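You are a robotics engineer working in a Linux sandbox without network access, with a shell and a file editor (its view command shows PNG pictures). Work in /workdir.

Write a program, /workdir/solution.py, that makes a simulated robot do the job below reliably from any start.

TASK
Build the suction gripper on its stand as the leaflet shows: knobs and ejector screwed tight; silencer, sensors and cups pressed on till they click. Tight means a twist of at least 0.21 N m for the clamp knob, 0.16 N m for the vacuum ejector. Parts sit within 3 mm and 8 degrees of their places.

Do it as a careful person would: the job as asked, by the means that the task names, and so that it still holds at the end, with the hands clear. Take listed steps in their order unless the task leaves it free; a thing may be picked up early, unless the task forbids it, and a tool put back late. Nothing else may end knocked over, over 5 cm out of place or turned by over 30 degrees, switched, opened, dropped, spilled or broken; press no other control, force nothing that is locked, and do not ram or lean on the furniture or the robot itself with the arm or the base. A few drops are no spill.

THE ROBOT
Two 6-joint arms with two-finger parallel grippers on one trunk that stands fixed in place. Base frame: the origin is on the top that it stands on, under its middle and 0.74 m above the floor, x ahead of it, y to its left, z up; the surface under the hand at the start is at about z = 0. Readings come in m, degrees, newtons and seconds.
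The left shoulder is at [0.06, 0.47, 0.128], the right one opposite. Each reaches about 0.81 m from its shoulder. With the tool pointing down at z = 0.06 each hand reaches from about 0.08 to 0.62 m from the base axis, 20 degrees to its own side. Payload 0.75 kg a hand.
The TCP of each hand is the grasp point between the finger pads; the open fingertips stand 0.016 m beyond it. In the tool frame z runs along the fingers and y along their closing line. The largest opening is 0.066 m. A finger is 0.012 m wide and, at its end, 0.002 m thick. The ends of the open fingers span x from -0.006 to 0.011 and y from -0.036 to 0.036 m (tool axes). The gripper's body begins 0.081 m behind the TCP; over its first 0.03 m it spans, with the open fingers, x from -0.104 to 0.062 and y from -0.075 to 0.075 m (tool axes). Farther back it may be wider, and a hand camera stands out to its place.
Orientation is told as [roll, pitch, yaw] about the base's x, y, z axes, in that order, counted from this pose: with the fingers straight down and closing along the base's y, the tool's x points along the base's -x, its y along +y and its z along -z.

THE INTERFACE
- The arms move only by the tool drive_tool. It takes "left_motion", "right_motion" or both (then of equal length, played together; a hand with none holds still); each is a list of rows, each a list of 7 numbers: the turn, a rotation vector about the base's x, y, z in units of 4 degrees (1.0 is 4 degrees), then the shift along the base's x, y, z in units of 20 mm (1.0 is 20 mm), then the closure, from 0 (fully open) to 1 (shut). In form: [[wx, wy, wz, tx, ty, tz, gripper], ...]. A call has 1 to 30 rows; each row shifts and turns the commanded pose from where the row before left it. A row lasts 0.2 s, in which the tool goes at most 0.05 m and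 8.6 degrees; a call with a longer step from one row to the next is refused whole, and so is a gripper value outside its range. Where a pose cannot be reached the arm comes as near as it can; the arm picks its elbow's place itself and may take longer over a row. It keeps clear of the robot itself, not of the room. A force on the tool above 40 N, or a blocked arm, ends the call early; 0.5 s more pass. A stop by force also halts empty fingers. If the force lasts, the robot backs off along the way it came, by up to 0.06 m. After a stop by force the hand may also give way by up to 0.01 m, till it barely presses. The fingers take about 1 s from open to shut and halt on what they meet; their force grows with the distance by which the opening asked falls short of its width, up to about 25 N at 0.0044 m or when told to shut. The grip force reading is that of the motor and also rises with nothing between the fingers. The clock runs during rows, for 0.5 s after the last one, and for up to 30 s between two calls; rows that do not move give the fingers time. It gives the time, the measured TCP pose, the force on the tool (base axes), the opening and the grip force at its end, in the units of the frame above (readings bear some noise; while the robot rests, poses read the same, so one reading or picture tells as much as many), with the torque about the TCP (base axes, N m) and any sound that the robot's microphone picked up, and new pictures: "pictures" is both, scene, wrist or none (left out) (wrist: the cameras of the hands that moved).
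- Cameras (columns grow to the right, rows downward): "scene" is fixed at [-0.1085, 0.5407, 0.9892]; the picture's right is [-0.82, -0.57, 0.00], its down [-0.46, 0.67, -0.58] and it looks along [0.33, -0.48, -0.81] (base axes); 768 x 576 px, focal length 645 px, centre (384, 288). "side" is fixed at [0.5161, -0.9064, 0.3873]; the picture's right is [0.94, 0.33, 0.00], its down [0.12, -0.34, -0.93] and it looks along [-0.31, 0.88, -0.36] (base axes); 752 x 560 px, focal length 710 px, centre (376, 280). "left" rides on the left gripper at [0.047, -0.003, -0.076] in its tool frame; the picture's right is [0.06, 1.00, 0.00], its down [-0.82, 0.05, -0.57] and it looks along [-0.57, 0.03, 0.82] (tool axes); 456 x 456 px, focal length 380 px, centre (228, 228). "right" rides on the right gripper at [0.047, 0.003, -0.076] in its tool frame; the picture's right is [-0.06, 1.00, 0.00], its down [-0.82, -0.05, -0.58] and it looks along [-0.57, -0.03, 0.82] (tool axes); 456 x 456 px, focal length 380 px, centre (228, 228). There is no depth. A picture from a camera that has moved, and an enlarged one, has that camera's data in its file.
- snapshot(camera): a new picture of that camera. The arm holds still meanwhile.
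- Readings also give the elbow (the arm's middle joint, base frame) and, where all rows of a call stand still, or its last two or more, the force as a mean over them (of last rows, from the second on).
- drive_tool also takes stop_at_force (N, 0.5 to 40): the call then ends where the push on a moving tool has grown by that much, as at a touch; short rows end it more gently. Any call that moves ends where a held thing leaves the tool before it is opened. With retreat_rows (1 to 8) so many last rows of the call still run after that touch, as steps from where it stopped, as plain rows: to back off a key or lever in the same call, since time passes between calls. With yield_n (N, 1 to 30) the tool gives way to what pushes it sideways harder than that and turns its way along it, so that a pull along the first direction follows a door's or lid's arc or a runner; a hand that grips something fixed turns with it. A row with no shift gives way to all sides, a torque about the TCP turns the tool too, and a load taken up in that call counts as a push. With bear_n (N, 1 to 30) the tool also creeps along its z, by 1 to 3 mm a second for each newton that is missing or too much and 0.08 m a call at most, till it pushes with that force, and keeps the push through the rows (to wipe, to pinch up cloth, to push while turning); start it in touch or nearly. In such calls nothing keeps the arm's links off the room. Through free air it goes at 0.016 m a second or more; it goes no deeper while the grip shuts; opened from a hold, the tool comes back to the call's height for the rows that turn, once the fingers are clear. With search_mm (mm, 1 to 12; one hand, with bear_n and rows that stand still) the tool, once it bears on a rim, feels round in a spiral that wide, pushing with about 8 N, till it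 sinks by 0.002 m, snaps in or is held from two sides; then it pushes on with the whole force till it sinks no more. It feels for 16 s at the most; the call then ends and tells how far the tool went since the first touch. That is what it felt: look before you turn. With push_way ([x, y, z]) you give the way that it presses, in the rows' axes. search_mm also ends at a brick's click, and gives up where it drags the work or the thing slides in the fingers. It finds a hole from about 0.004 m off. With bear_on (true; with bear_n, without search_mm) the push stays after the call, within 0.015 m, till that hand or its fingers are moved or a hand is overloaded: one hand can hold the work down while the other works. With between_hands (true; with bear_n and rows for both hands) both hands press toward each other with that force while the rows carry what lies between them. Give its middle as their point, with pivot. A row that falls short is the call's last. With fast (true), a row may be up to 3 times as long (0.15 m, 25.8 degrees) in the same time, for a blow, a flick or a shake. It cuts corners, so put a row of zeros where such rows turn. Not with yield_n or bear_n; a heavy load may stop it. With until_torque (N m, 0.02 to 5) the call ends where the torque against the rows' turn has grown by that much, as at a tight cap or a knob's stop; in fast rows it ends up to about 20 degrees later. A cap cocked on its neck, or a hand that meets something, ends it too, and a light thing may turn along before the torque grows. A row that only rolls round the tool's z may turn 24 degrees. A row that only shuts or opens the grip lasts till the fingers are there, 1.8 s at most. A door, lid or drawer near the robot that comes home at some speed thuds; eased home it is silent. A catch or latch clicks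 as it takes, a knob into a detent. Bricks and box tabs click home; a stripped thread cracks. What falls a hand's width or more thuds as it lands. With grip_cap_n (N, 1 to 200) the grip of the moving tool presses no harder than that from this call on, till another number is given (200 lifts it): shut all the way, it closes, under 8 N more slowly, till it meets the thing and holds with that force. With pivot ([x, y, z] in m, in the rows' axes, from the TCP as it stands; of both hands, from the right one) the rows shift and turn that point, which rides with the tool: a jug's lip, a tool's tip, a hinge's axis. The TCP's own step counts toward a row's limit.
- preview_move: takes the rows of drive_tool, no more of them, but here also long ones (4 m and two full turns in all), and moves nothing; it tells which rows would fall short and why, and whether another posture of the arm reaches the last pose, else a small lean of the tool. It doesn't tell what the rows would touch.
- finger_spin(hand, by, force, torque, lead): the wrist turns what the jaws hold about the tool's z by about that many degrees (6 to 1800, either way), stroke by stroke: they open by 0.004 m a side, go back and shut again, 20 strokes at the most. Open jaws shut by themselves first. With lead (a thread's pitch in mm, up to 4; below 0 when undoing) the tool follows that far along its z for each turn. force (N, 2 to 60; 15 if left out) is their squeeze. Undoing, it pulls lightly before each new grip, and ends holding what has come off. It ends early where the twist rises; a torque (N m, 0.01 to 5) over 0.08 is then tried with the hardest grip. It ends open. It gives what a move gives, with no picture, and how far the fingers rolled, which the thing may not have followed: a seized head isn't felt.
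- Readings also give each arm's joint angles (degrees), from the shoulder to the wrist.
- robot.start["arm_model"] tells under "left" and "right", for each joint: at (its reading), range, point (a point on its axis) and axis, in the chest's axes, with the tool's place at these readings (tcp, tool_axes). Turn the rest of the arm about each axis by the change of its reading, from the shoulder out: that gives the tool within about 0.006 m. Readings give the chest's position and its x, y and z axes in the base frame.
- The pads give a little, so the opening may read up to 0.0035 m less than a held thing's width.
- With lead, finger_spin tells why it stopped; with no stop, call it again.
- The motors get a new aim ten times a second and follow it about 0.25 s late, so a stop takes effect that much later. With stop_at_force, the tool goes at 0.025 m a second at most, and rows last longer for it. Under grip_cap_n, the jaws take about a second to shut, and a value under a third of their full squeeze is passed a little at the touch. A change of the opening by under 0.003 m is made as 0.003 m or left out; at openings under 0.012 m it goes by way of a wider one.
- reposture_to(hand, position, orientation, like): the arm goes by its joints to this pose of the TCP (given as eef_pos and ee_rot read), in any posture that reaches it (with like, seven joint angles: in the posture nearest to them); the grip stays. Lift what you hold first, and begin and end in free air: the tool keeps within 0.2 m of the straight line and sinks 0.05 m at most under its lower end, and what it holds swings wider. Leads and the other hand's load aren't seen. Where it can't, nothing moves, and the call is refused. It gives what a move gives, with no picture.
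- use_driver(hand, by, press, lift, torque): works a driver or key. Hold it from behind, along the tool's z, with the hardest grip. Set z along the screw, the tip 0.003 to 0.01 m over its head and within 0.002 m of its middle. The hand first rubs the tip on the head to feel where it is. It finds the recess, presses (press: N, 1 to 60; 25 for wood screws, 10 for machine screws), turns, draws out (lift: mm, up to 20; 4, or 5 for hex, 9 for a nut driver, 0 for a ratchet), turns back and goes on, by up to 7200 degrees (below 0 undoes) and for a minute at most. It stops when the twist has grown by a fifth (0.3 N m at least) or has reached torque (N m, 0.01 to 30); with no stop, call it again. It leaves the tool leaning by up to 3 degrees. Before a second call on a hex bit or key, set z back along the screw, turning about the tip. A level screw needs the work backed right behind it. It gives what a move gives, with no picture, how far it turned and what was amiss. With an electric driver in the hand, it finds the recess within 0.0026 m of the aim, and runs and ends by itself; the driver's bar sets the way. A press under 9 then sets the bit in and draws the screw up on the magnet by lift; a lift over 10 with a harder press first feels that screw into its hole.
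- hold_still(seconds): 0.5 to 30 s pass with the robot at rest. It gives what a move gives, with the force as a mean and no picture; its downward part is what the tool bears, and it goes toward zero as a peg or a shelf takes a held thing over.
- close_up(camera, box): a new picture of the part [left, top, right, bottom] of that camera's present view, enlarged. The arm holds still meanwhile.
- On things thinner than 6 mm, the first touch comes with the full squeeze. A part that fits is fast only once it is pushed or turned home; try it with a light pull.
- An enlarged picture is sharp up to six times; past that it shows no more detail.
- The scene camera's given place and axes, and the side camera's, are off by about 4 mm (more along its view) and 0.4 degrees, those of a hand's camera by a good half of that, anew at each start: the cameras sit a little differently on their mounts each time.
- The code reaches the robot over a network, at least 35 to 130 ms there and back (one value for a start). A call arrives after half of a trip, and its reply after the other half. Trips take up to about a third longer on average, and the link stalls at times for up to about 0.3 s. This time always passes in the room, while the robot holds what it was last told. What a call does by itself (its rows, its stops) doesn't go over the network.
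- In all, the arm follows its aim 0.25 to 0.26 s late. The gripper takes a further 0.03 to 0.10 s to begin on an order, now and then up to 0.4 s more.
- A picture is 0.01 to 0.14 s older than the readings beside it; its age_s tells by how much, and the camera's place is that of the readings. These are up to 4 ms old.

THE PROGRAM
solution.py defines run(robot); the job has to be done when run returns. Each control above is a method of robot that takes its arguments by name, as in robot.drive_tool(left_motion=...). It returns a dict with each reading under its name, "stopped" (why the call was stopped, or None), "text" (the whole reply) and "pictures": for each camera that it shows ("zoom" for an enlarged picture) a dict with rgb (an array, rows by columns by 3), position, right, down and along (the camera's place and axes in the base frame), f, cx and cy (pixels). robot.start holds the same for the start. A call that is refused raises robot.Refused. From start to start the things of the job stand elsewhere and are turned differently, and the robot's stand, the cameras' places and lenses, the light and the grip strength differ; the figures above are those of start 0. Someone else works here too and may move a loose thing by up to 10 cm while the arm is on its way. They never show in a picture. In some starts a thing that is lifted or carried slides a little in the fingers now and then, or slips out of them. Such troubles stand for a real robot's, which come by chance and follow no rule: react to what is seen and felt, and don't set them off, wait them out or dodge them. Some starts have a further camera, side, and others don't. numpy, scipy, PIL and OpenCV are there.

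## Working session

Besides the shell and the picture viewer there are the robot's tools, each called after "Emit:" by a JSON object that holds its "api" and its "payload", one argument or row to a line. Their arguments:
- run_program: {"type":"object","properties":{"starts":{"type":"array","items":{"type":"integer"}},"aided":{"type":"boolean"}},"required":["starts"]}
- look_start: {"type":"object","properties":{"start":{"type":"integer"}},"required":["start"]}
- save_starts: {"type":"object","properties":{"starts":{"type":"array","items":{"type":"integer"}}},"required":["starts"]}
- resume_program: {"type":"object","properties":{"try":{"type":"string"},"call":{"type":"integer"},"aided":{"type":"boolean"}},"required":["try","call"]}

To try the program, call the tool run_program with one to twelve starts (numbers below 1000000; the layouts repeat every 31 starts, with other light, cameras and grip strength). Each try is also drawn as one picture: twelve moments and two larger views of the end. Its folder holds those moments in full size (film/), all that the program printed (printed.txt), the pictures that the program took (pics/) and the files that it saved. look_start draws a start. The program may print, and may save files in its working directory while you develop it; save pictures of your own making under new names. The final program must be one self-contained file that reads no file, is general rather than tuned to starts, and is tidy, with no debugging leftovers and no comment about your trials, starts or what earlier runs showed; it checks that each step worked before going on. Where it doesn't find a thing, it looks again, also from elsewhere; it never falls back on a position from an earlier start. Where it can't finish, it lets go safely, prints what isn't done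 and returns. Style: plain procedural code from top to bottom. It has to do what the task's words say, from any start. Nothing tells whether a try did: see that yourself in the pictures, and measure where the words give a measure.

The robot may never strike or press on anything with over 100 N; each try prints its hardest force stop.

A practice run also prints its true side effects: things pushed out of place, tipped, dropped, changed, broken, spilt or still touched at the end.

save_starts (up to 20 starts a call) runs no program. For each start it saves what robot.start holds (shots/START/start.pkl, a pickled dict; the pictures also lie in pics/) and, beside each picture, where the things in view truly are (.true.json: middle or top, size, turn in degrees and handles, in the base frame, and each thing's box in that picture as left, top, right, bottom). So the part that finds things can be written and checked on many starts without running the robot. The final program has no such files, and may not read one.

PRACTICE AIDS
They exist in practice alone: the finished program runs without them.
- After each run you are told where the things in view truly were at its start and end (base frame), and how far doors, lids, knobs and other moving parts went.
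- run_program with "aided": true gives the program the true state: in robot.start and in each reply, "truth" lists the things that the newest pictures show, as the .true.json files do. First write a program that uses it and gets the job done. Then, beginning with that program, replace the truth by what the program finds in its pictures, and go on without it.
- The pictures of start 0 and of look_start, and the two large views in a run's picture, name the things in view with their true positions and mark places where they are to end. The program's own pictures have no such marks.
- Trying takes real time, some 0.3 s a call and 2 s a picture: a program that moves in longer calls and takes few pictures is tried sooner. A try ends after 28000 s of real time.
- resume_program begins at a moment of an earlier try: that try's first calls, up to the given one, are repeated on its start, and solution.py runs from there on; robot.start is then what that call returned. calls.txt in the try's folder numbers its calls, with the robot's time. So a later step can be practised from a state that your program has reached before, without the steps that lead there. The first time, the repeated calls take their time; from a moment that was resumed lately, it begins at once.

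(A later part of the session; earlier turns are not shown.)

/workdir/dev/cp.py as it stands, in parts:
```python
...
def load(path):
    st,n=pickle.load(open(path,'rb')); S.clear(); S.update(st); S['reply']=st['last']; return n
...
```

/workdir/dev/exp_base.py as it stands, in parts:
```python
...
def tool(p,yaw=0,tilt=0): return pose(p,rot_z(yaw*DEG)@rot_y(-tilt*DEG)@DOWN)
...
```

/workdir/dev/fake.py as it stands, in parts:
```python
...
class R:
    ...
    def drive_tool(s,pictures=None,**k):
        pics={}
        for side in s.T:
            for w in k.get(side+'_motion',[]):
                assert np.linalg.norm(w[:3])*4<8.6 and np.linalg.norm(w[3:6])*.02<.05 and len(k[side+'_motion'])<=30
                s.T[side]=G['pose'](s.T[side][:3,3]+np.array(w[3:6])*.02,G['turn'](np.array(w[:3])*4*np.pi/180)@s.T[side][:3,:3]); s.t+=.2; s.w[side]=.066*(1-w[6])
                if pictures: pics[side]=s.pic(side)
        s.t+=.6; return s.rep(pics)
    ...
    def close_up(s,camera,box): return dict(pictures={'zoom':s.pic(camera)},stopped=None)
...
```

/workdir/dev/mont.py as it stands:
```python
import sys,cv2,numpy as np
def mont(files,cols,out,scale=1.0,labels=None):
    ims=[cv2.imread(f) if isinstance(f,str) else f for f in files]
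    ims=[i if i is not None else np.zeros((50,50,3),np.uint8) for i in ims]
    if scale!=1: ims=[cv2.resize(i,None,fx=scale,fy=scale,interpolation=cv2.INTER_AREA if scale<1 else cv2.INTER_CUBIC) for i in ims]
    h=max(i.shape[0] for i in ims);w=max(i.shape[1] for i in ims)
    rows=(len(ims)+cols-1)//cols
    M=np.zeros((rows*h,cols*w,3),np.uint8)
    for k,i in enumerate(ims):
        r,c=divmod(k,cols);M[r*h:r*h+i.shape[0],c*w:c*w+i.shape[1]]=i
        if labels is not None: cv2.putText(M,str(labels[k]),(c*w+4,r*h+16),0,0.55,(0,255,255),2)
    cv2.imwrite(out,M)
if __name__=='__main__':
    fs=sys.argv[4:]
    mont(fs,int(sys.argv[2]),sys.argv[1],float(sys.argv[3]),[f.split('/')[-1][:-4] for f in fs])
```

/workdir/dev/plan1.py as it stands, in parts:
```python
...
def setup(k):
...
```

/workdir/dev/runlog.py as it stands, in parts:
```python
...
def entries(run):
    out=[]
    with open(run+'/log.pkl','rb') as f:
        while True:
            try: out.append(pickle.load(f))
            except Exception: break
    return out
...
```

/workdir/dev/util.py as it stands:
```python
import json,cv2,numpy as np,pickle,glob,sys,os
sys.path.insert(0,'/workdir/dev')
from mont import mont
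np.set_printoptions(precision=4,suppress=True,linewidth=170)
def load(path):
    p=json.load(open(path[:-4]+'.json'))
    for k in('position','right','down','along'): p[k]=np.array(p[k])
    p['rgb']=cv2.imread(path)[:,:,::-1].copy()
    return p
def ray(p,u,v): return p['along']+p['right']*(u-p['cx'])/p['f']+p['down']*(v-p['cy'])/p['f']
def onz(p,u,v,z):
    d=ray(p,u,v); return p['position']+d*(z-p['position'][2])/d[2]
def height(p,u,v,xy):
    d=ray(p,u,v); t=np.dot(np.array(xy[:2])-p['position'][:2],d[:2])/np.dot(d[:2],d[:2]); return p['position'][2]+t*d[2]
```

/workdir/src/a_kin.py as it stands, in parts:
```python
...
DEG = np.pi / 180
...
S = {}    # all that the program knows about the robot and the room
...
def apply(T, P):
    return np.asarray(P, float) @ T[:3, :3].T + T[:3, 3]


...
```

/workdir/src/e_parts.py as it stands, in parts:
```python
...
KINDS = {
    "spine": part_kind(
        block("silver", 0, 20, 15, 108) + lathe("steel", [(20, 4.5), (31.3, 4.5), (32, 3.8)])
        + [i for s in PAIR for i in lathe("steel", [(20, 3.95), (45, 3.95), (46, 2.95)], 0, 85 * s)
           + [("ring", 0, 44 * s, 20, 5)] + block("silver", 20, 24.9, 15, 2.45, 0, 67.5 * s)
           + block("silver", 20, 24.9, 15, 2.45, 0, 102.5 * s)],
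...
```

View /workdir/tmp/b.png

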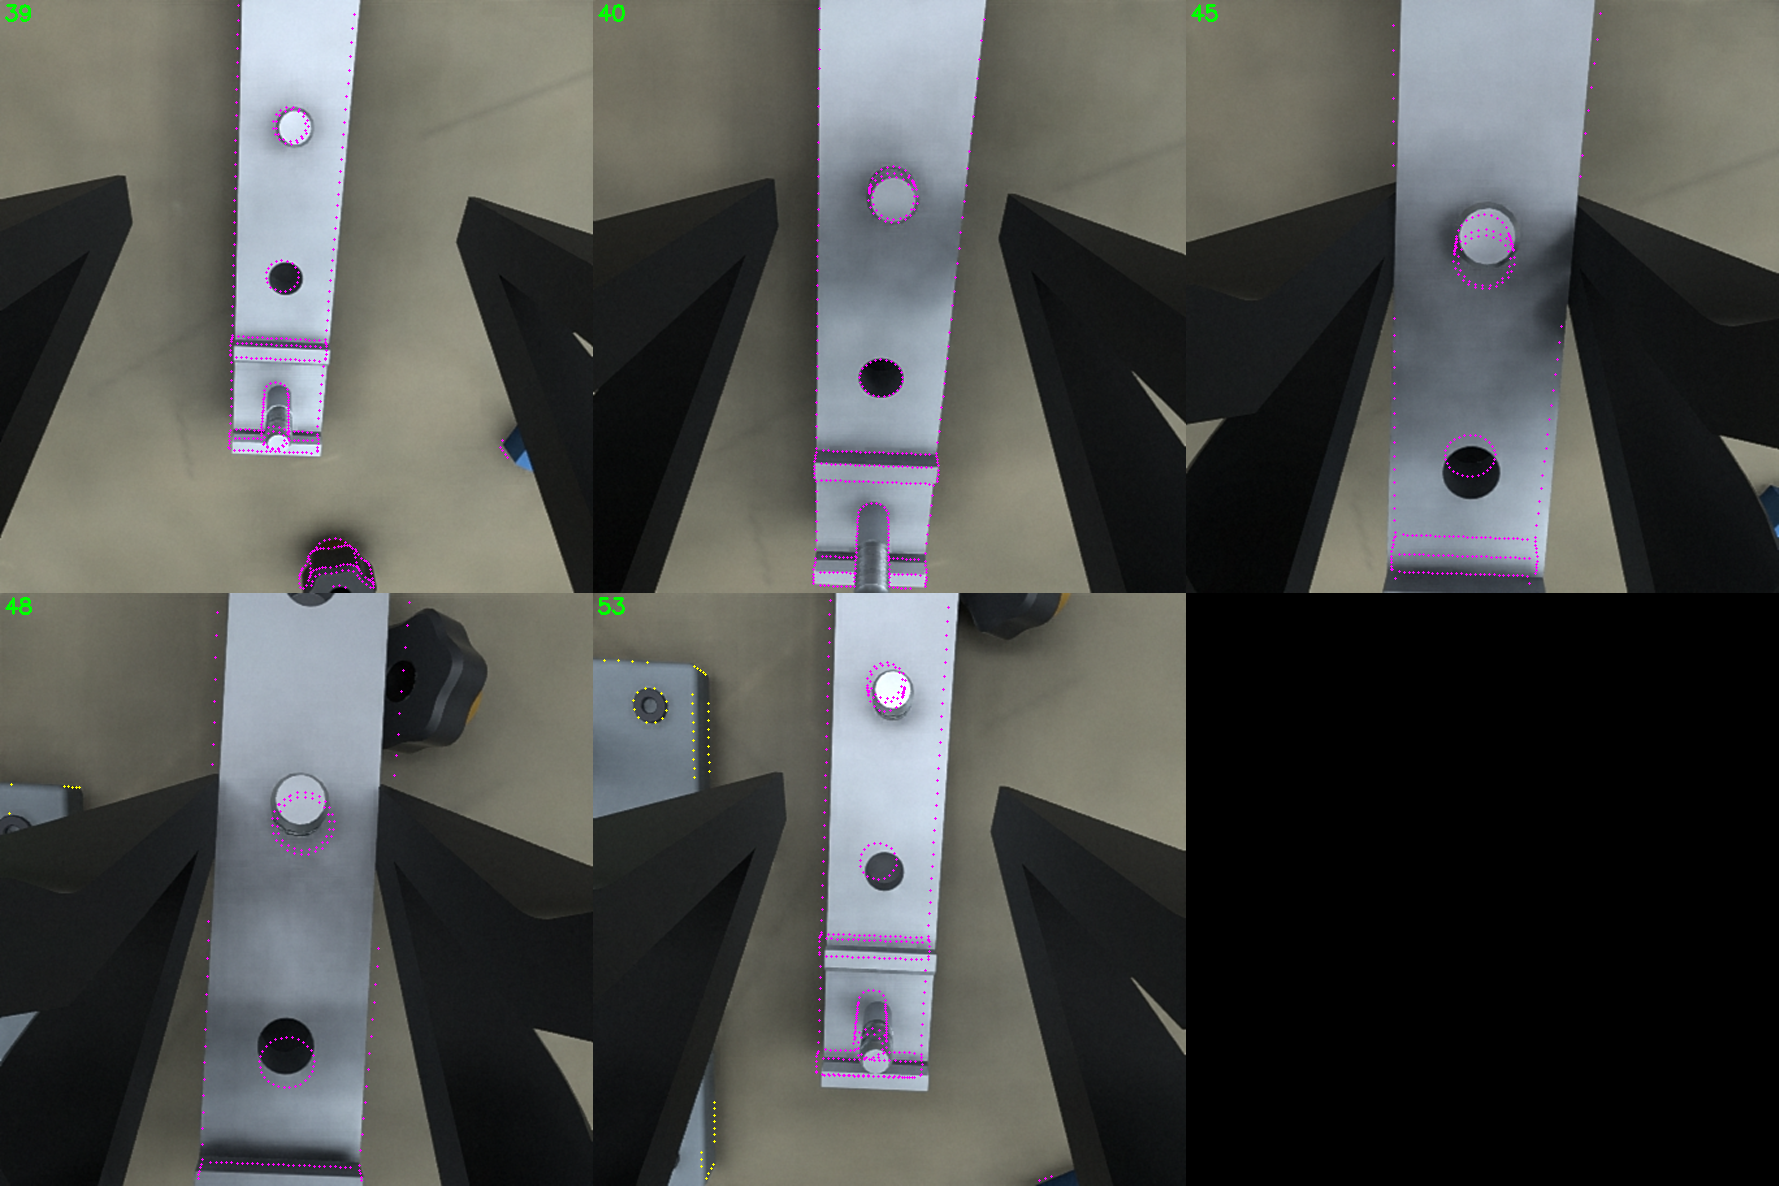

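View /workdir/tmp/a.png

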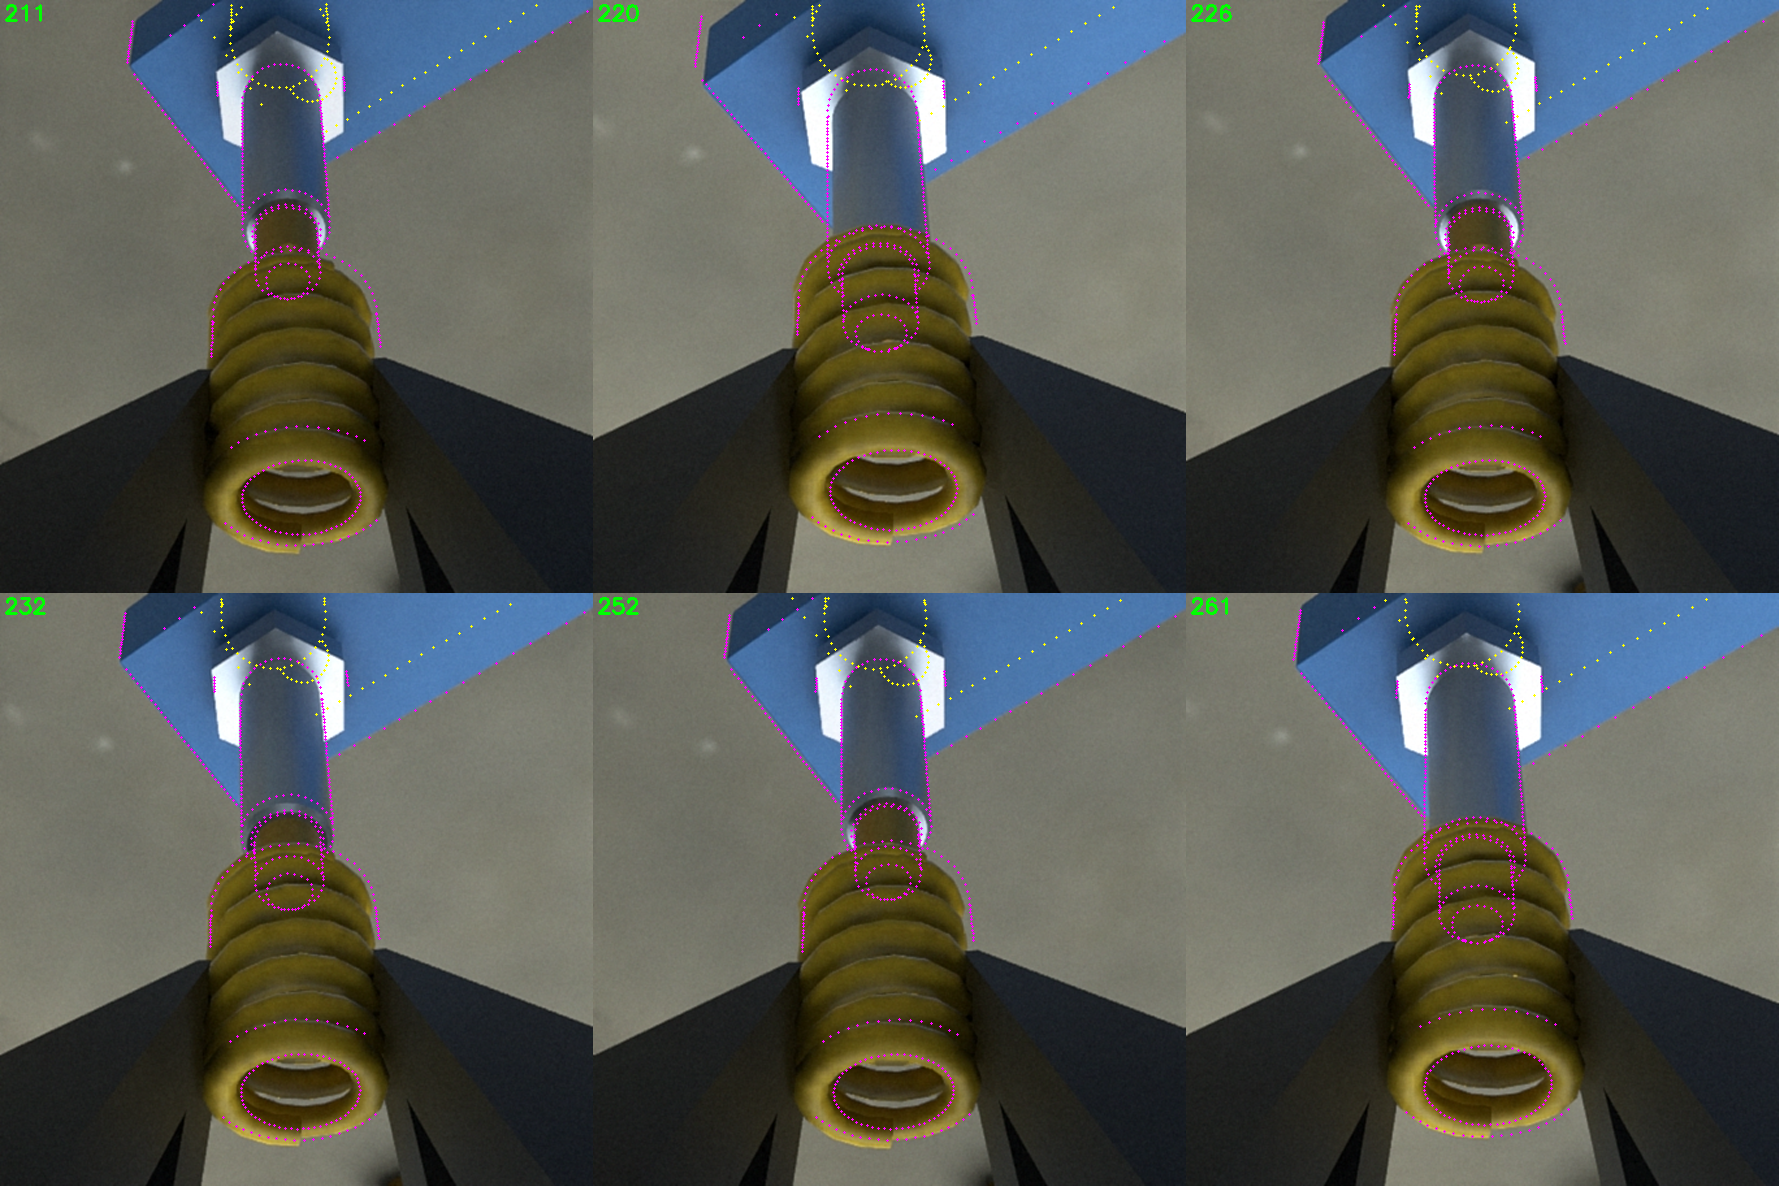

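```bash
cd /workdir && python3 - <<'EOF'
import sys; sys.path.insert(0,'dev')
import os; os.chdir('dev')
from runlog import *
E=entries('../runs/018_start8'); np.set_printoptions(precision=3,suppress=True,linewidth=200)
for e in E:
    if e[0]=='view' and e[1] in (40,45):
        for p in e[5]:
            if p['kind']=='spine': print(e[1],apply(p['T'],[[0,.108,0],[0,-.108,0]]))
        print('tool',e[2]['tool'])
    if e[0]=='call' and e[1] in (45,46):
        print(e[1],np.array(e[3]['left_motion'])[:7]); print(e[4]['text'][:900])
    if e[0]=='follow' and e[1] in (45,): print(e[3]/DEG)
im=cv2.imread('../shots/8/pics/000_scene.png'); cv2.imwrite('../tmp/a.png',cv2.resize(im,None,fx=1.6,fy=1.6,interpolation=cv2.INTER_CUBIC))
EOF
ls shots/8/pics runs/018_start8/film | head -30
```

```text
40 [[0.071 0.374 0.001]
 [0.27  0.29  0.002]]
tool [[-0.89   0.394 -0.23   0.18 ]
 [ 0.38   0.919  0.104  0.327]
 [ 0.253  0.005 -0.967  0.04 ]
 [ 0.     0.     0.     1.   ]]
45 [[-0.297 -0.315  0.028  0.206 -0.217  0.753  1.   ]
 [ 0.017 -0.015  0.055  0.005  0.008  0.6    1.   ]
 [ 0.009 -0.005  0.012  0.     0.01   0.448  1.   ]
 [ 0.     0.     0.     0.     0.     0.     1.   ]]
clock: 124.2
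left_eef_pos: [0.1745, 0.3312, 0.0478]
left_ee_rot: [1.6, 13.9, -22.0]
left_force: [1.8, -1.1, -10.5]
left_wrist_torque: [-0.3, -0.42, 0.04]
left_grip_width: 0.0297
left_grasp_force: 33.1
left_joint angles: [45.9, -12.1, 0.0, 142.0, 4.6, 63.6, 21.1]
left_elbow: [0.0572, 0.4731, 0.434]
right_eef_pos: [0.3206, -0.5116, 0.2715]
right_ee_rot: [-1.4, 2.5, 4.5]
right_force: [0.4, -0.2, -1.7]
right_wrist_torque: [0.04, -0.09, 0.03]
right_grip_width: 0.0661
right_grasp_force: 0.1
right_joint angles: [-7.6, -16.1, 0.0, 98.8, -1.9, 99.5, -12.5]
right_elbow: [0.034, -0.467, 0.433]
left joints allow a turn about the tool's z of: [190.0, -150.0]
chest position: [0.0001, 0.0001, 0.128]
chest axes: [[1.0, 0.0, 0.0], [0.0, 1.0, 0.0], [0.0, 0.0, 1.0]]
[[-45.313  -8.225 143.096  -6.391  59.061 -18.108]
 [-45.303 -10.277 142.1    -6.2    62.091 -18.483]
 [-45.296 -11.719 141.285  -6.076  64.336 -18.747]]
45 [[0.072 0.373 0.029]
 [0.27  0.288 0.032]]
tool [[-0.892  0.393 -0.223  0.176]
 [ 0.382  0.919  0.095  0.329]
 [ 0.242 -0.    -0.97   0.049]
 [ 0.     0.     0.     1.   ]]
46 [[ 0.001 -0.022  0.046  0.058 -0.046  1.494  1.   ]
 [ 0.032 -0.021  0.047 -0.068  0.107  1.556  1.   ]
 [ 0.108 -0.054  0.938  0.375 -0.636 -0.133  1.   ]
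 [-0.096 -0.272  1.112  0.428 -0.698  0.1    1.   ]
 [-0.118 -0.283  1.258  0.479 -0.792  0.099  1.   ]
 [-0.154 -0.271  1.4    0.516 -0.889  0.093  1.   ]
 [-0.194 -0.244  1.529  0.541 -0.978  0.081  1.   ]]
clock: 125.7
left_eef_pos: [0.1755, 0.3283, 0.0976]
left_ee_rot: [3.5, 15.7, -20.0]
left_force: [4.1, -3.2, -5.3]
left_wrist_torque: [-0.15, -0.15, 0.0]
left_grip_width: 0.0295
left_grasp_force: 33.5
left_joint angles: [46.6, -16.4, 0.0, 134.9, 4.0, 77.2, 24.7]
left_elbow: [0.0411, 0.49, 0.4331]
right_eef_pos: [0.3204, -0.5117, 0.2716]
right_ee_rot: [-1.4, 2.5, 4.5]
right_force: [-0.3, -0.3, 0.5]
right_wrist_torque: [-0.04, -0.09, 0.04]
right_grip_width: 0.0661
right_grasp_force: 0.0
right_joint angles: [-7.6, -16.2, 0.0, 98.8, -1.9, 99.5, -12.5]
right_elbow: [0.034, -0.467, 0.433]
left joints allow a turn about the tool's z of: [200.0, -150.0]
chest position: [0.0001, 0.0001, 0.128]
chest axes: [[1.0, 0.0, 0.0], [0.0, 1.0, 0.0], [0.0, 0.0, 1.0]]
stops so far: 1, the hardest at 40 N
stopped in row 5 (left hand): the force on the tool passed its limit at 40 N (the readings are from after 
runs/018_start8/film:
00_0s.png
01_20s.png
02_59s.png
03_87s.png
04_111s.png
05_155s.png
06_192s.png
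07_277s.png
08_352s.png
09_439s.png
10_606s.png
11_665s.png

shots/8/pics:
000_left.json
000_left.png
000_left.true.json
000_right.json
000_right.png
000_right.true.json
000_scene.json
000_scene.png
000_scene.true.json
000_side.json
000_side.png
000_side.true.json
```

View /workdir/tmp/a.png

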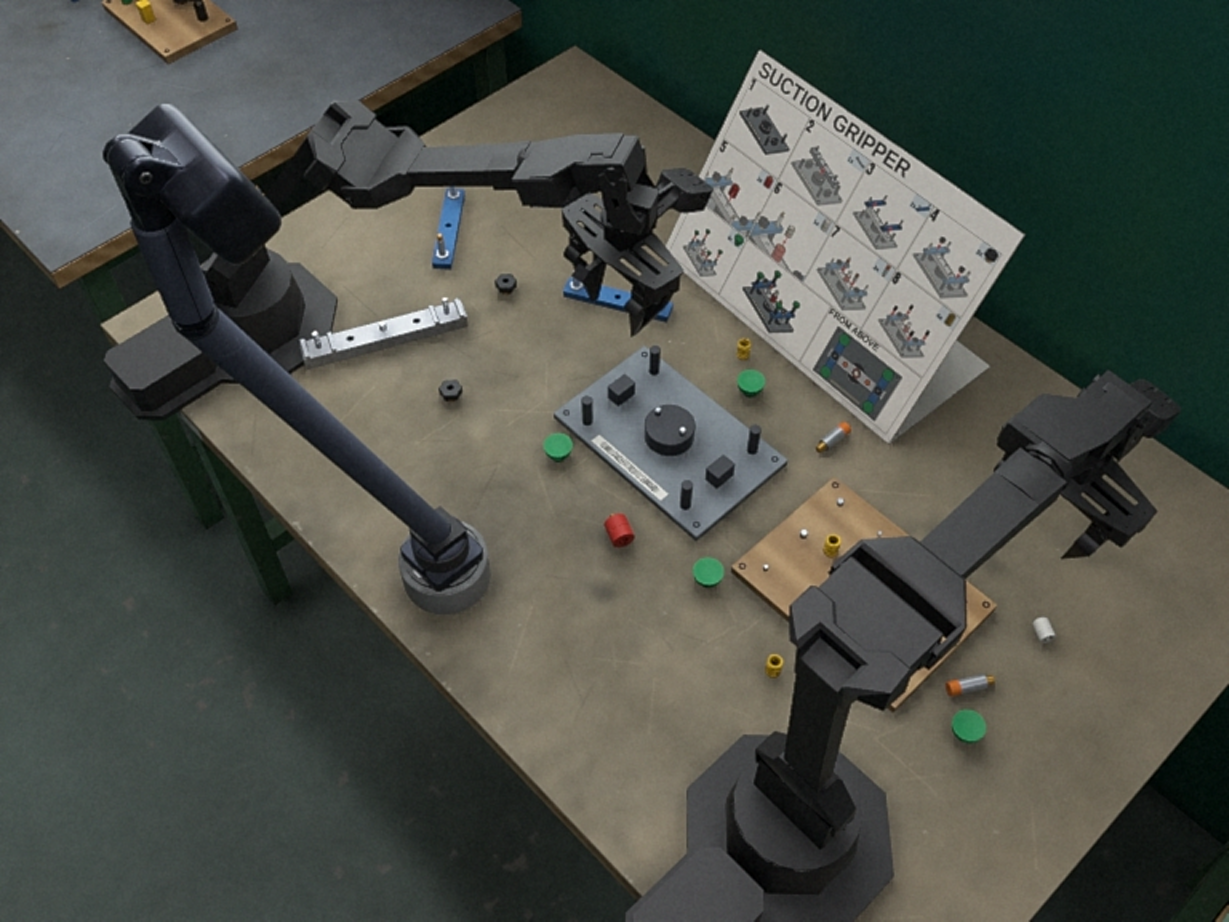

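```bash
cd /workdir && sed -n 44,48p runs/018_start8/calls.txt | cut -c1-150; cat > solution.py <<'EOF'
import numpy as np
ROWS=[[ 0.001,-0.022,0.046,0.058,-0.046,1.494,1.],[0.032,-0.021,0.047,-0.068,0.107,1.556,1.],[0.108,-0.054,0.938,0.375,-0.636,-0.133,1.],[-0.096,-0.272,1.112,0.428,-0.698,0.1,1.],[-0.118,-0.283,1.258,0.479,-0.792,0.099,1.],[-0.154,-0.271,1.4,0.516,-0.889,0.093,1.]]
def run(robot):
    robot.close_up(camera="scene",box=[100,100,340,280])
    for r in ROWS:
        rep=robot.drive_tool(left_motion=[r])
        print(rep["left_eef_pos"],rep["left_force"],rep["left_wrist_torque"],rep["stopped"],rep.get("heard"))
        robot.close_up(camera="scene",box=[100,100,340,280])
        if rep["stopped"]: break
EOF
```

```text
44 122.8 s drive_tool
45 124.2 s drive_tool
46 125.7 s drive_tool
47 126.9 s drive_tool
48 129.1 s drive_tool
```

Emit:
{"api": "resume_program", "payload": {
  "try": "018_start8",
  "call": 45
}}

```text
start 8: the program ran to its end; ended at 130 s after 13 calls; force stops 0; side effects: st spine is still touched; picture: runs/019_start8/film.png
truly, at the start (base frame, m): tool spine middle [0.167, 0.331, 0.023], turned 157.0 degrees; cross arm middle [0.432, 0.169, 0.025], turned -152.0 degrees; stem spring middle [0.487, -0.009, 0.013], turned -177.0 degrees; stem spring middle [0.337, -0.285, 0.027], turned -178.0 degrees; cross arm middle [0.353, 0.427, 0.025], turned 133.0 degrees; stem spring middle [0.444, -0.376, 0.013], turned -53.0 degrees; stem spring middle [0.183, -0.338, 0.013], turned 131.0 degrees; clamp knob middle [0.169, 0.198, 0.01], turned -39.0 degrees; pan sensor middle [0.324, -0.498, 0.008], turned -30.0 degrees; suction cup middle [0.206, 0.037, 0.012], turned 19.0 degrees; suction cup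 middle [0.449, -0.056, 0.012], turned 113.0 degrees; clamp knob middle [0.339, 0.288, 0.01], turned -162.0 degrees; pan sensor middle [0.465, -0.179, 0.008], turned 179.0 degrees; suction cup middle [0.276, -0.527, 0.012], turned -65.0 degrees; suction cup middle [0.212, -0.21, 0.012], turned -24.0 degrees; vacuum ejector middle [0.182, -0.094, 0.014], turned -113.0 degrees
truly, at the end (base frame, m): tool spine middle [0.196, 0.273, 0.112], turned 175.0 degrees; cross arm middle [0.432, 0.169, 0.025], turned -152.0 degrees; stem spring middle [0.487, -0.009, 0.013], turned -177.0 degrees; stem spring middle [0.337, -0.285, 0.027], turned -178.0 degrees; cross arm middle [0.353, 0.427, 0.025], turned 133.0 degrees; stem spring middle [0.444, -0.376, 0.013], turned -53.0 degrees; stem spring middle [0.183, -0.338, 0.013], turned 131.0 degrees; clamp knob middle [0.169, 0.198, 0.01], turned -39.0 degrees; pan sensor middle [0.324, -0.498, 0.008], turned -30.0 degrees; suction cup middle [0.206, 0.037, 0.012], turned 19.0 degrees; suction cup middle [0.449, -0.056, 0.012], turned 113.0 degrees; clamp knob middle [0.339, 0.288, 0.01], turned -162.0 degrees; pan sensor middle [0.465, -0.179, 0.008], turned 179.0 degrees; suction cup middle [0.276, -0.527, 0.012], turned -65.0 degrees; suction cup middle [0.212, -0.21, 0.012], turned -24.0 degrees; vacuum ejector middle [0.182, -0.094, 0.014], turned -113.0 degrees
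[0.1739, 0.3305, 0.0754] [-1.1, -1.0, -10.3] [-0.3, -0.3, 0.13] None None
[0.1708, 0.3329, 0.1002] [-5.4, -2.6, -32.2] [-1.31, -1.64, 0.32] None None
[0.1781, 0.3237, 0.1041] [-0.8, 0.7, -4.3] [0.05, 0.0, -0.09] None None
[0.1895, 0.3078, 0.1101] [-1.9, 3.3, -3.1] [0.14, 0.09, -0.02] None None
[0.1989, 0.2927, 0.1128] [-1.8, 3.3, -4.0] [0.15, 0.08, -0.05] None None
[0.2097, 0.2747, 0.115] [-1.7, 3.3, -4.6] [0.16, 0.11, -0.02] None None
```

```bash
cd /workdir && ls runs/019_start8/pics | grep zoom | grep png | tail -8; python3 - <<'EOF'
import cv2,glob,numpy as np
f=sorted(glob.glob('runs/019_start8/pics/*zoom*.png'))[-7:]
ims=[cv2.imread(x) for x in f[:4]]; print(ims[0].shape)
ims=[np.clip(255*(i/255.)**.6,0,255).astype(np.uint8) for i in ims]
cv2.imwrite('tmp/a.png',np.vstack([np.hstack(ims[:2]),np.hstack(ims[2:4])]))
EOF
```

```text
066_zoom.png
068_zoom.png
070_zoom.png
072_zoom.png
074_zoom.png
076_zoom.png
078_zoom.png
(576, 768, 3)
```

View /workdir/tmp/a.png

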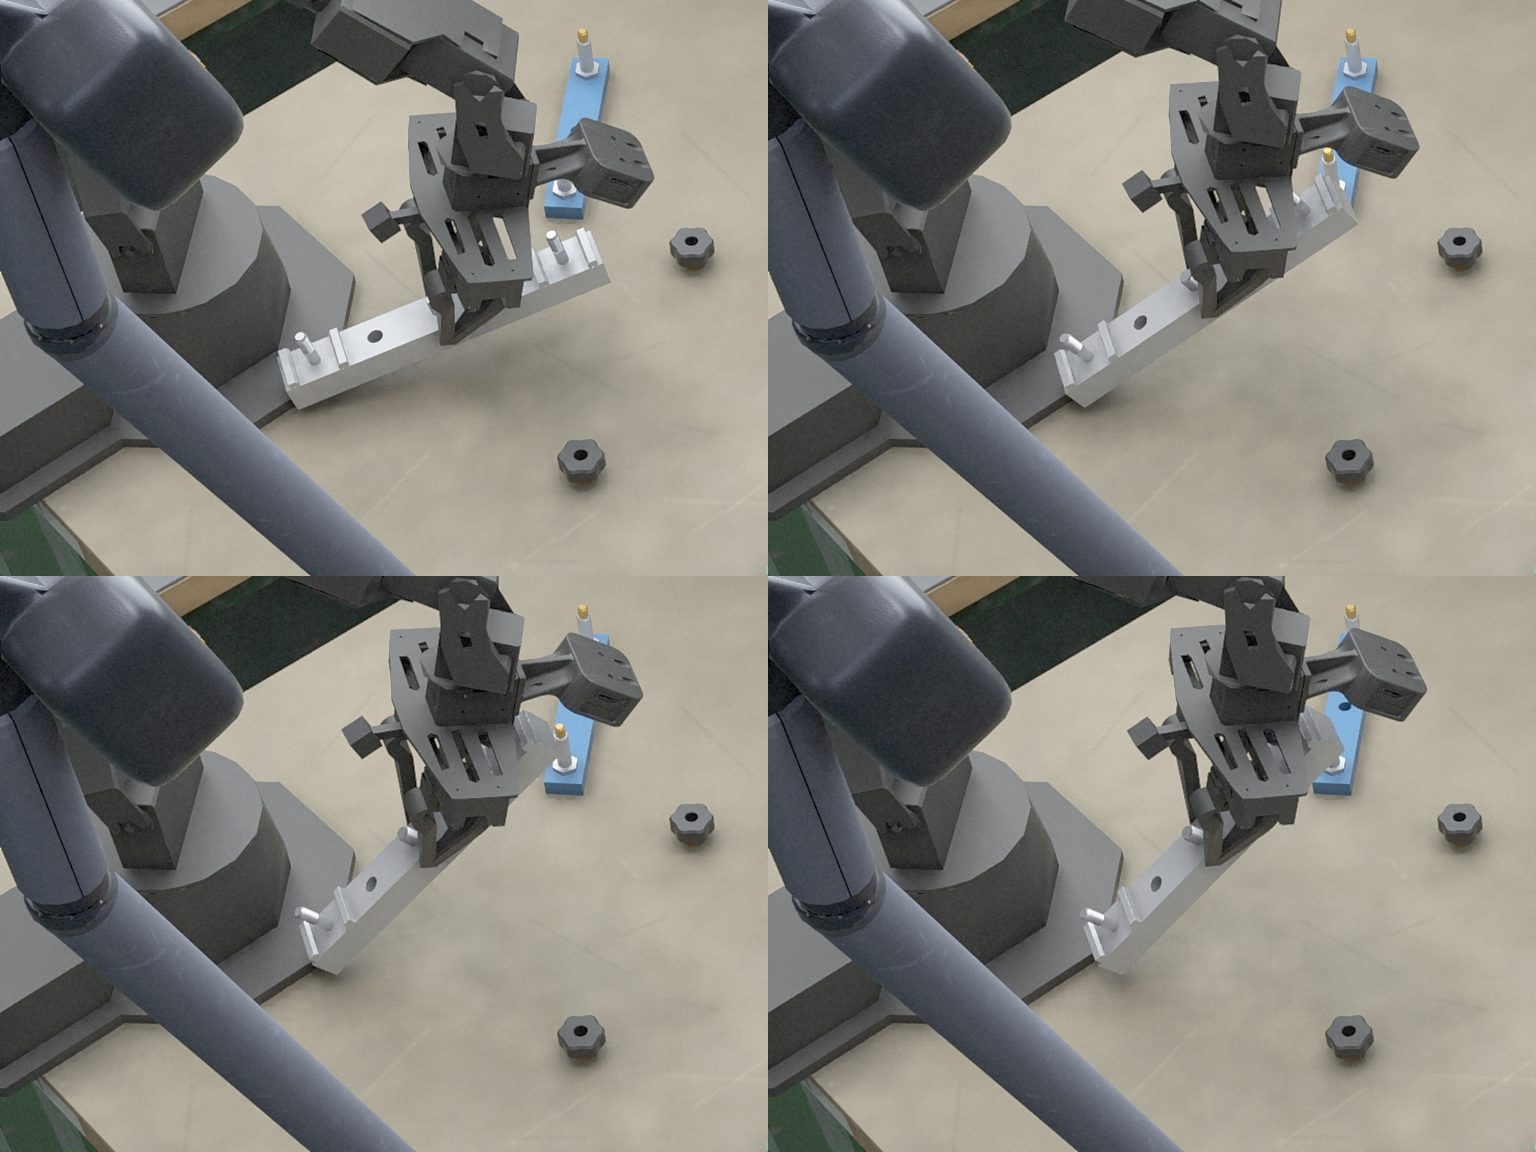

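```bash
cd /workdir && python3 - <<'EOF'
import json,glob,numpy as np
for s in range(31):
    things={}
    for f in glob.glob('shots/%d/pics/*.true.json'%s):
        d=json.load(open(f)); d=d if isinstance(d,list) else d.get('things',d)
        for t in d: things[(t['name'],tuple(t.get('middle',t.get('top'))))]=t
    out=[]
    for (name,m),t in things.items():
        m=np.array(m[:2]); a=np.radians(t.get('turn',t.get('turned',0)))
        L,W={'tool spine':(.108,.015),'cross arm':(.073,.013)}.get(name,(.012,.012))
        u=np.array([np.cos(a),np.sin(a)]); v=np.array([-u[1],u[0]])
        P=np.array([m+x*u+y*v for x in np.linspace(-L,L,20) for y in(-W,W)])
        for c,r in (((.06,.47),.125),((.06,-.47),.125),((0,0),.09)):
            g=np.linalg.norm(P-c,axis=1).min()
            if g<r: out.append('%s %s %d'%(name,'trunk' if c[1]==0 else 'foot',g*1000))
    if out: print(s,out)
print(t)
EOF
```

```text
Traceback (most recent call last):
  File "<stdin>", line 6, in <module>
TypeError: 'NoneType' object is not iterable
```

```bash
cd /workdir && head -c 500 shots/8/pics/000_scene.true.json; echo; cat dev/plan1.py | head -30; cat dev/util.py
```

```text
{"time_s": 0.0, "things": [{"name": "tool spine", "centre": [0.167, 0.331, 0.023], "size": [0.216, 0.03, 0.046], "yaw": 157.0, "tilt": 0, "foot_top_z": [0.0, 0.046], "box": [187, 186, 293, 231]}, {"name": "cross arm", "centre": [0.432, 0.169, 0.025], "size": [0.026, 0.146, 0.051], "yaw": -152.0, "tilt": 0, "foot_top_z": [0.0, 0.051], "box": [352, 167, 421, 202]}, {"name": "stem spring", "centre": [0.487, -0.009, 0.013], "size": [0.018, 0.017, 0.026], "yaw": -177.0, "tilt": 0, "foot_top_z": [0.0,
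from det1 import *
import sys,re
STANDS=pickle.load(open('tmp/stands.pkl','rb')) if os.path.exists('tmp/stands.pkl') else {}
def fixtures_by_truth(k,start):
    best=None
    for cam in ('scene','side'):
        if cam not in start['pictures']: continue
        p=start['pictures'][cam]; T=camera_pose(p); th=json.load(open('shots/%d/pics/000_%s.true.json'%(k,cam)))['things']; th=[t for t in th if t.get('box') and 'arm' not in t['name'] and 'spine' not in t['name']]
        P=np.array([t['centre'] for t in th]); U=np.array([[(t['box'][0]+t['box'][2])/2-.5,(t['box'][1]+t['box'][3])/2-.5] for t in th]); v=view_of(p,T)
        from scipy.optimize import least_squares
        r=least_squares(lambda x:np.r_[(project(dict(v,T=nudged(T,T[:3,3],x)),P)[0]-U).ravel(),x[:3]/.005,x[3:]/.007],np.zeros(6),loss='soft_l1',x_scale=.005); v['T']=nudged(T,T[:3,3],r.x)
        for c in ((.29,.0),(.29,.08)):
            f=level_search(v,STAND,c,100)
            if best is None or f[1]>best[1]: best=f
    find_fixtures(); T=best[0]; print(k,'stand',(T[:2,3]*1000).round(),'was',(S['x'][:2]*1000).round(),round(best[1],2),file=sys.stderr)
    S['x'][:3]=T[0,3],T[1,3],rotvec(T)[2]
def setup(k):
    start=pickle.load(open('shots/%d/start.pkl'%k,'rb'))
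    class R: pass
    r=R(); r.start=start; r.snapshot=lambda camera:dict(pictures=start['pictures'],stopped=None)
    S.clear(); begin(r); S['built']={}
    if k not in STANDS:
        fixtures_by_truth(k,start); STANDS[k]=(S['x'].copy(),S['leaflet']); pickle.dump(STANDS,open('tmp/stands.pkl','wb'))
    S['x'],S['leaflet']=STANDS[k]; S.update(calibrated(S['x']))
    S['at']={s:tool_pose(SHOULDER[s]+[0.27,0,0.14]) for s in SIDES}
    for t in truth_of(k):
        kind=NAMES[t['name']]; tilt=t['tilt']*DEG if t['tilt']>10 else 0
        yaw=(t['yaw']+(180 if t['tilt']>10 else 0)+(0 if kind!='spring' else 90))*DEG
        if kind=='cross arm' and t['size'][0]<t['size'][1] or kind=='spine' and t['size'][0]>t['size'][1]: yaw=(t['yaw']+90)*DEG
        S['parts'].append(dict(kind=kind,T=resting(kind,np.array(t['centre']),yaw,tilt),merit=1,seated=False))
import json,cv2,numpy as np,pickle,glob,sys,os
sys.path.insert(0,'/workdir/dev')
from mont import mont
np.set_printoptions(precision=4,suppress=True,linewidth=170)
def load(path):
    p=json.load(open(path[:-4]+'.json'))
    for k in('position','right','down','along'): p[k]=np.array(p[k])
    p['rgb']=cv2.imread(path)[:,:,::-1].copy()
    return p
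def ray(p,u,v): return p['along']+p['right']*(u-p['cx'])/p['f']+p['down']*(v-p['cy'])/p['f']
def onz(p,u,v,z):
    d=ray(p,u,v); return p['position']+d*(z-p['position'][2])/d[2]
def height(p,u,v,xy):
    d=ray(p,u,v); t=np.dot(np.array(xy[:2])-p['position'][:2],d[:2])/np.dot(d[:2],d[:2]); return p['position'][2]+t*d[2]
```

```bash
cd /workdir && cat > dev/feet.py <<'EOF'
import sys; sys.argv=sys.argv[:1]
exec(open('dev/plan1.py').read().split("if __name__")[0].split("\nfor k in")[0])
for k in range(31):
    setup(k); out=[]
    for p in S['parts']:
        P=apply(p['T'],KINDS[p['kind']]['skin'])[:,:2]
        for c,r in (((.06,.47),.135),((.06,-.47),.135),((0,0),.1)):
            g=np.linalg.norm(P-c,axis=1); i=g.argmin()
            if g[i]<r: out.append('%s %s %d az %d'%(p['kind'],'trunk' if c[1]==0 else 'foot',g[i]*1000,np.degrees(np.arctan2(*(P[i]-c)[::-1]))))
    if out: print(k,out)
EOF
sed -n 31,60p dev/plan1.py | head -8; python3 dev/feet.py 2>&1 | tail -32
```

```text
    rng=np.random.default_rng(k)
    while True:
        p=np.r_[rng.uniform(.08,.5),rng.uniform(-.48,.1),0]; T=resting('silencer',p,rng.uniform(0,6.3),np.pi/2)
        if distance(room(),apply(T,KINDS['silencer']['skin'])+[0,0,.006])>.005 and distance(solids([placed_shape(q) for q in S['parts']]),apply(T,KINDS['silencer']['skin']))>.015: break
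    S['parts'].append(dict(kind='silencer',T=T,merit=1,seated=False))
def show(p): return '%s%+d/%d%s(%.1f)'%(('END' if p['hold'][3] else 'SPARE' if p['hold'] in KINDS[p['part']['kind']]['spare'] else '')+p['side'][0],round(p['hold'][0]/DEG),p['hold'][2]*1000,'>%d,%d,t%d'%(*(p['spot'][:2,3]*100),tilt_of(p['spot'])/DEG) if 'spot' in p else '',p['cost'])
if __name__=='__main__':
  for k in map(int,sys.argv[1:]):
0 ['cross arm foot 116 az -27', 'cup foot 113 az 60']
1 ['spine trunk 85 az 66']
2 ['spring foot 122 az 1']
3 ['cross arm foot 129 az -17', 'silencer foot 125 az 65']
5 ['cup foot 112 az 14']
7 ['silencer trunk 70 az 4']
8 ['spine foot 84 az -80']
9 ['spring foot 127 az 30', 'sensor foot 129 az 66']
10 ['spine trunk 76 az 34']
11 ['cup foot 131 az 36']
12 ['spine foot 109 az -93', 'spring foot 109 az 7', 'spring foot 123 az 36']
13 ['spring foot 126 az 33']
17 ['spine foot 107 az -27', 'cup foot 120 az 50', 'cup trunk 89 az -26']
19 ['cross arm foot 109 az -73']
21 ['spine foot 126 az -72']
22 ['spine trunk 88 az 60']
23 ['knob trunk 97 az -11', 'cup foot 134 az -1']
24 ['spine foot 119 az -105', 'cup foot 131 az 24']
26 ['spine foot 125 az 0']
29 ['spine foot 125 az -57', 'knob trunk 78 az -3']
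30 ['ejector foot 117 az 25']
```

```bash
cd /workdir && cat > dev/an11.py <<'EOF'
from runlog import *
import sys,collections
D=collections.defaultdict(list)
for run in sorted(glob.glob('../runs/018_start*'))+sorted(glob.glob('../runs/016_start*')):
    seats={int(l.split()[0]) for l in open(run+'/notes.txt') if ' at 3.5' in l}
    E=[e for e in entries(run) if e[0]=='view']
    for n in sorted(seats):
        e=[e for e in E if e[1]>n]
        if not e: continue
        e=e[0]; tool=e[2]['tool']
        for p in e[5]:
            if 'in_hand' in p and np.linalg.norm((tool@p['in_hand']-p['T'])[:3,3])<.0008:
                H=p['in_hand']
                if p['kind'] in('spine','cross arm'): D[p['kind']].append((H[1,3]*1000,np.degrees(H[1,2]),0)); continue
                s=(np.array([.004,0,.01])-H[:3,3])@H[:3,2]
                D[p['kind']].append(((H[1,3]+s*H[1,2])*1000,np.degrees(H[1,2]),H[1,3]*1000,run[-2:],e[2]['side'][0]))
for k,v in D.items():
    A=np.array([x[:3] for x in v]); print(k,len(A),'mean',A.mean(0).round(2),'sd',A.std(0).round(2),'max',abs(A).max(0).round(2))
for k in('spring','sensor','cup'): print(k,' '.join('%s%s:%.1f/%.1f'%(x[3].strip('t'),x[4],x[0],x[2]) for x in D[k]))
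EOF
cd dev && python3 an11.py
```

```text
cross arm 20 mean [0.01 0.09 0.  ] sd [0.14 0.17 0.  ] max [0.21 0.33 0.  ]
sensor 12 mean [ 0.05 -0.51  0.43] sd [0.22 0.99 0.93] max [0.7  3.24 3.12]
spring 28 mean [ 0.   -0.05  0.01] sd [0.11 0.28 0.15] max [0.25 0.96 0.53]
cup 16 mean [-0.01  0.   -0.01] sd [0.07 0.23 0.12] max [0.2  0.67 0.35]
spine 2 mean [0.09 0.17 0.  ] sd [0.01 0.04 0.  ] max [0.11 0.21 0.  ]
knob 8 mean [0.03 0.05 0.02] sd [0.1  0.28 0.11] max [0.22 0.53 0.22]
ejector 3 mean [-0.02  0.15 -0.06] sd [0.12 0.21 0.07] max [0.17 0.33 0.14]
silencer 3 mean [-0.09 -0.06 -0.08] sd [0.07 0.46 0.18] max [0.17 0.69 0.26]
spring 12r:-0.1/-0.1 12r:-0.1/-0.1 12r:-0.1/-0.1 12r:-0.1/-0.1 12l:0.0/0.0 12r:0.0/0.1 4l:0.1/0.1 4r:0.1/0.0 4r:0.1/0.0 4r:0.1/0.1 6r:0.1/0.1 6r:0.0/0.0 8r:-0.1/-0.2 8r:-0.0/-0.1 0l:-0.2/-0.1 0l:-0.2/-0.1 0r:0.1/0.1 0r:0.1/0.1 0r:0.2/0.2 0l:-0.1/-0.1 21r:-0.1/-0.1 21r:-0.1/-0.0 21r:-0.1/-0.2 24l:0.2/0.5 24l:-0.0/-0.1 24l:0.0/0.1 24r:0.1/0.1 24r:0.1/0.2
sensor 12r:-0.1/0.3 12r:-0.0/0.8 12r:-0.1/-0.3 12r:0.2/1.3 12r:0.7/3.1 4r:-0.1/-0.2 4l:0.1/0.1 6r:-0.0/0.1 6r:0.1/0.6 8r:-0.1/-0.3 24r:-0.0/-0.1 4r:-0.1/-0.2
cup 12l:0.2/0.3 12r:0.0/0.0 12r:0.0/0.0 4l:0.0/0.0 4r:-0.0/0.0 4r:-0.1/-0.1 6l:0.0/0.0 6r:0.0/0.0 8l:0.0/0.0 8l:0.0/0.0 8r:-0.2/-0.4 0r:0.0/0.0 0r:0.0/-0.0 21r:0.0/0.0 21r:0.0/0.0 21r:0.0/0.0
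```

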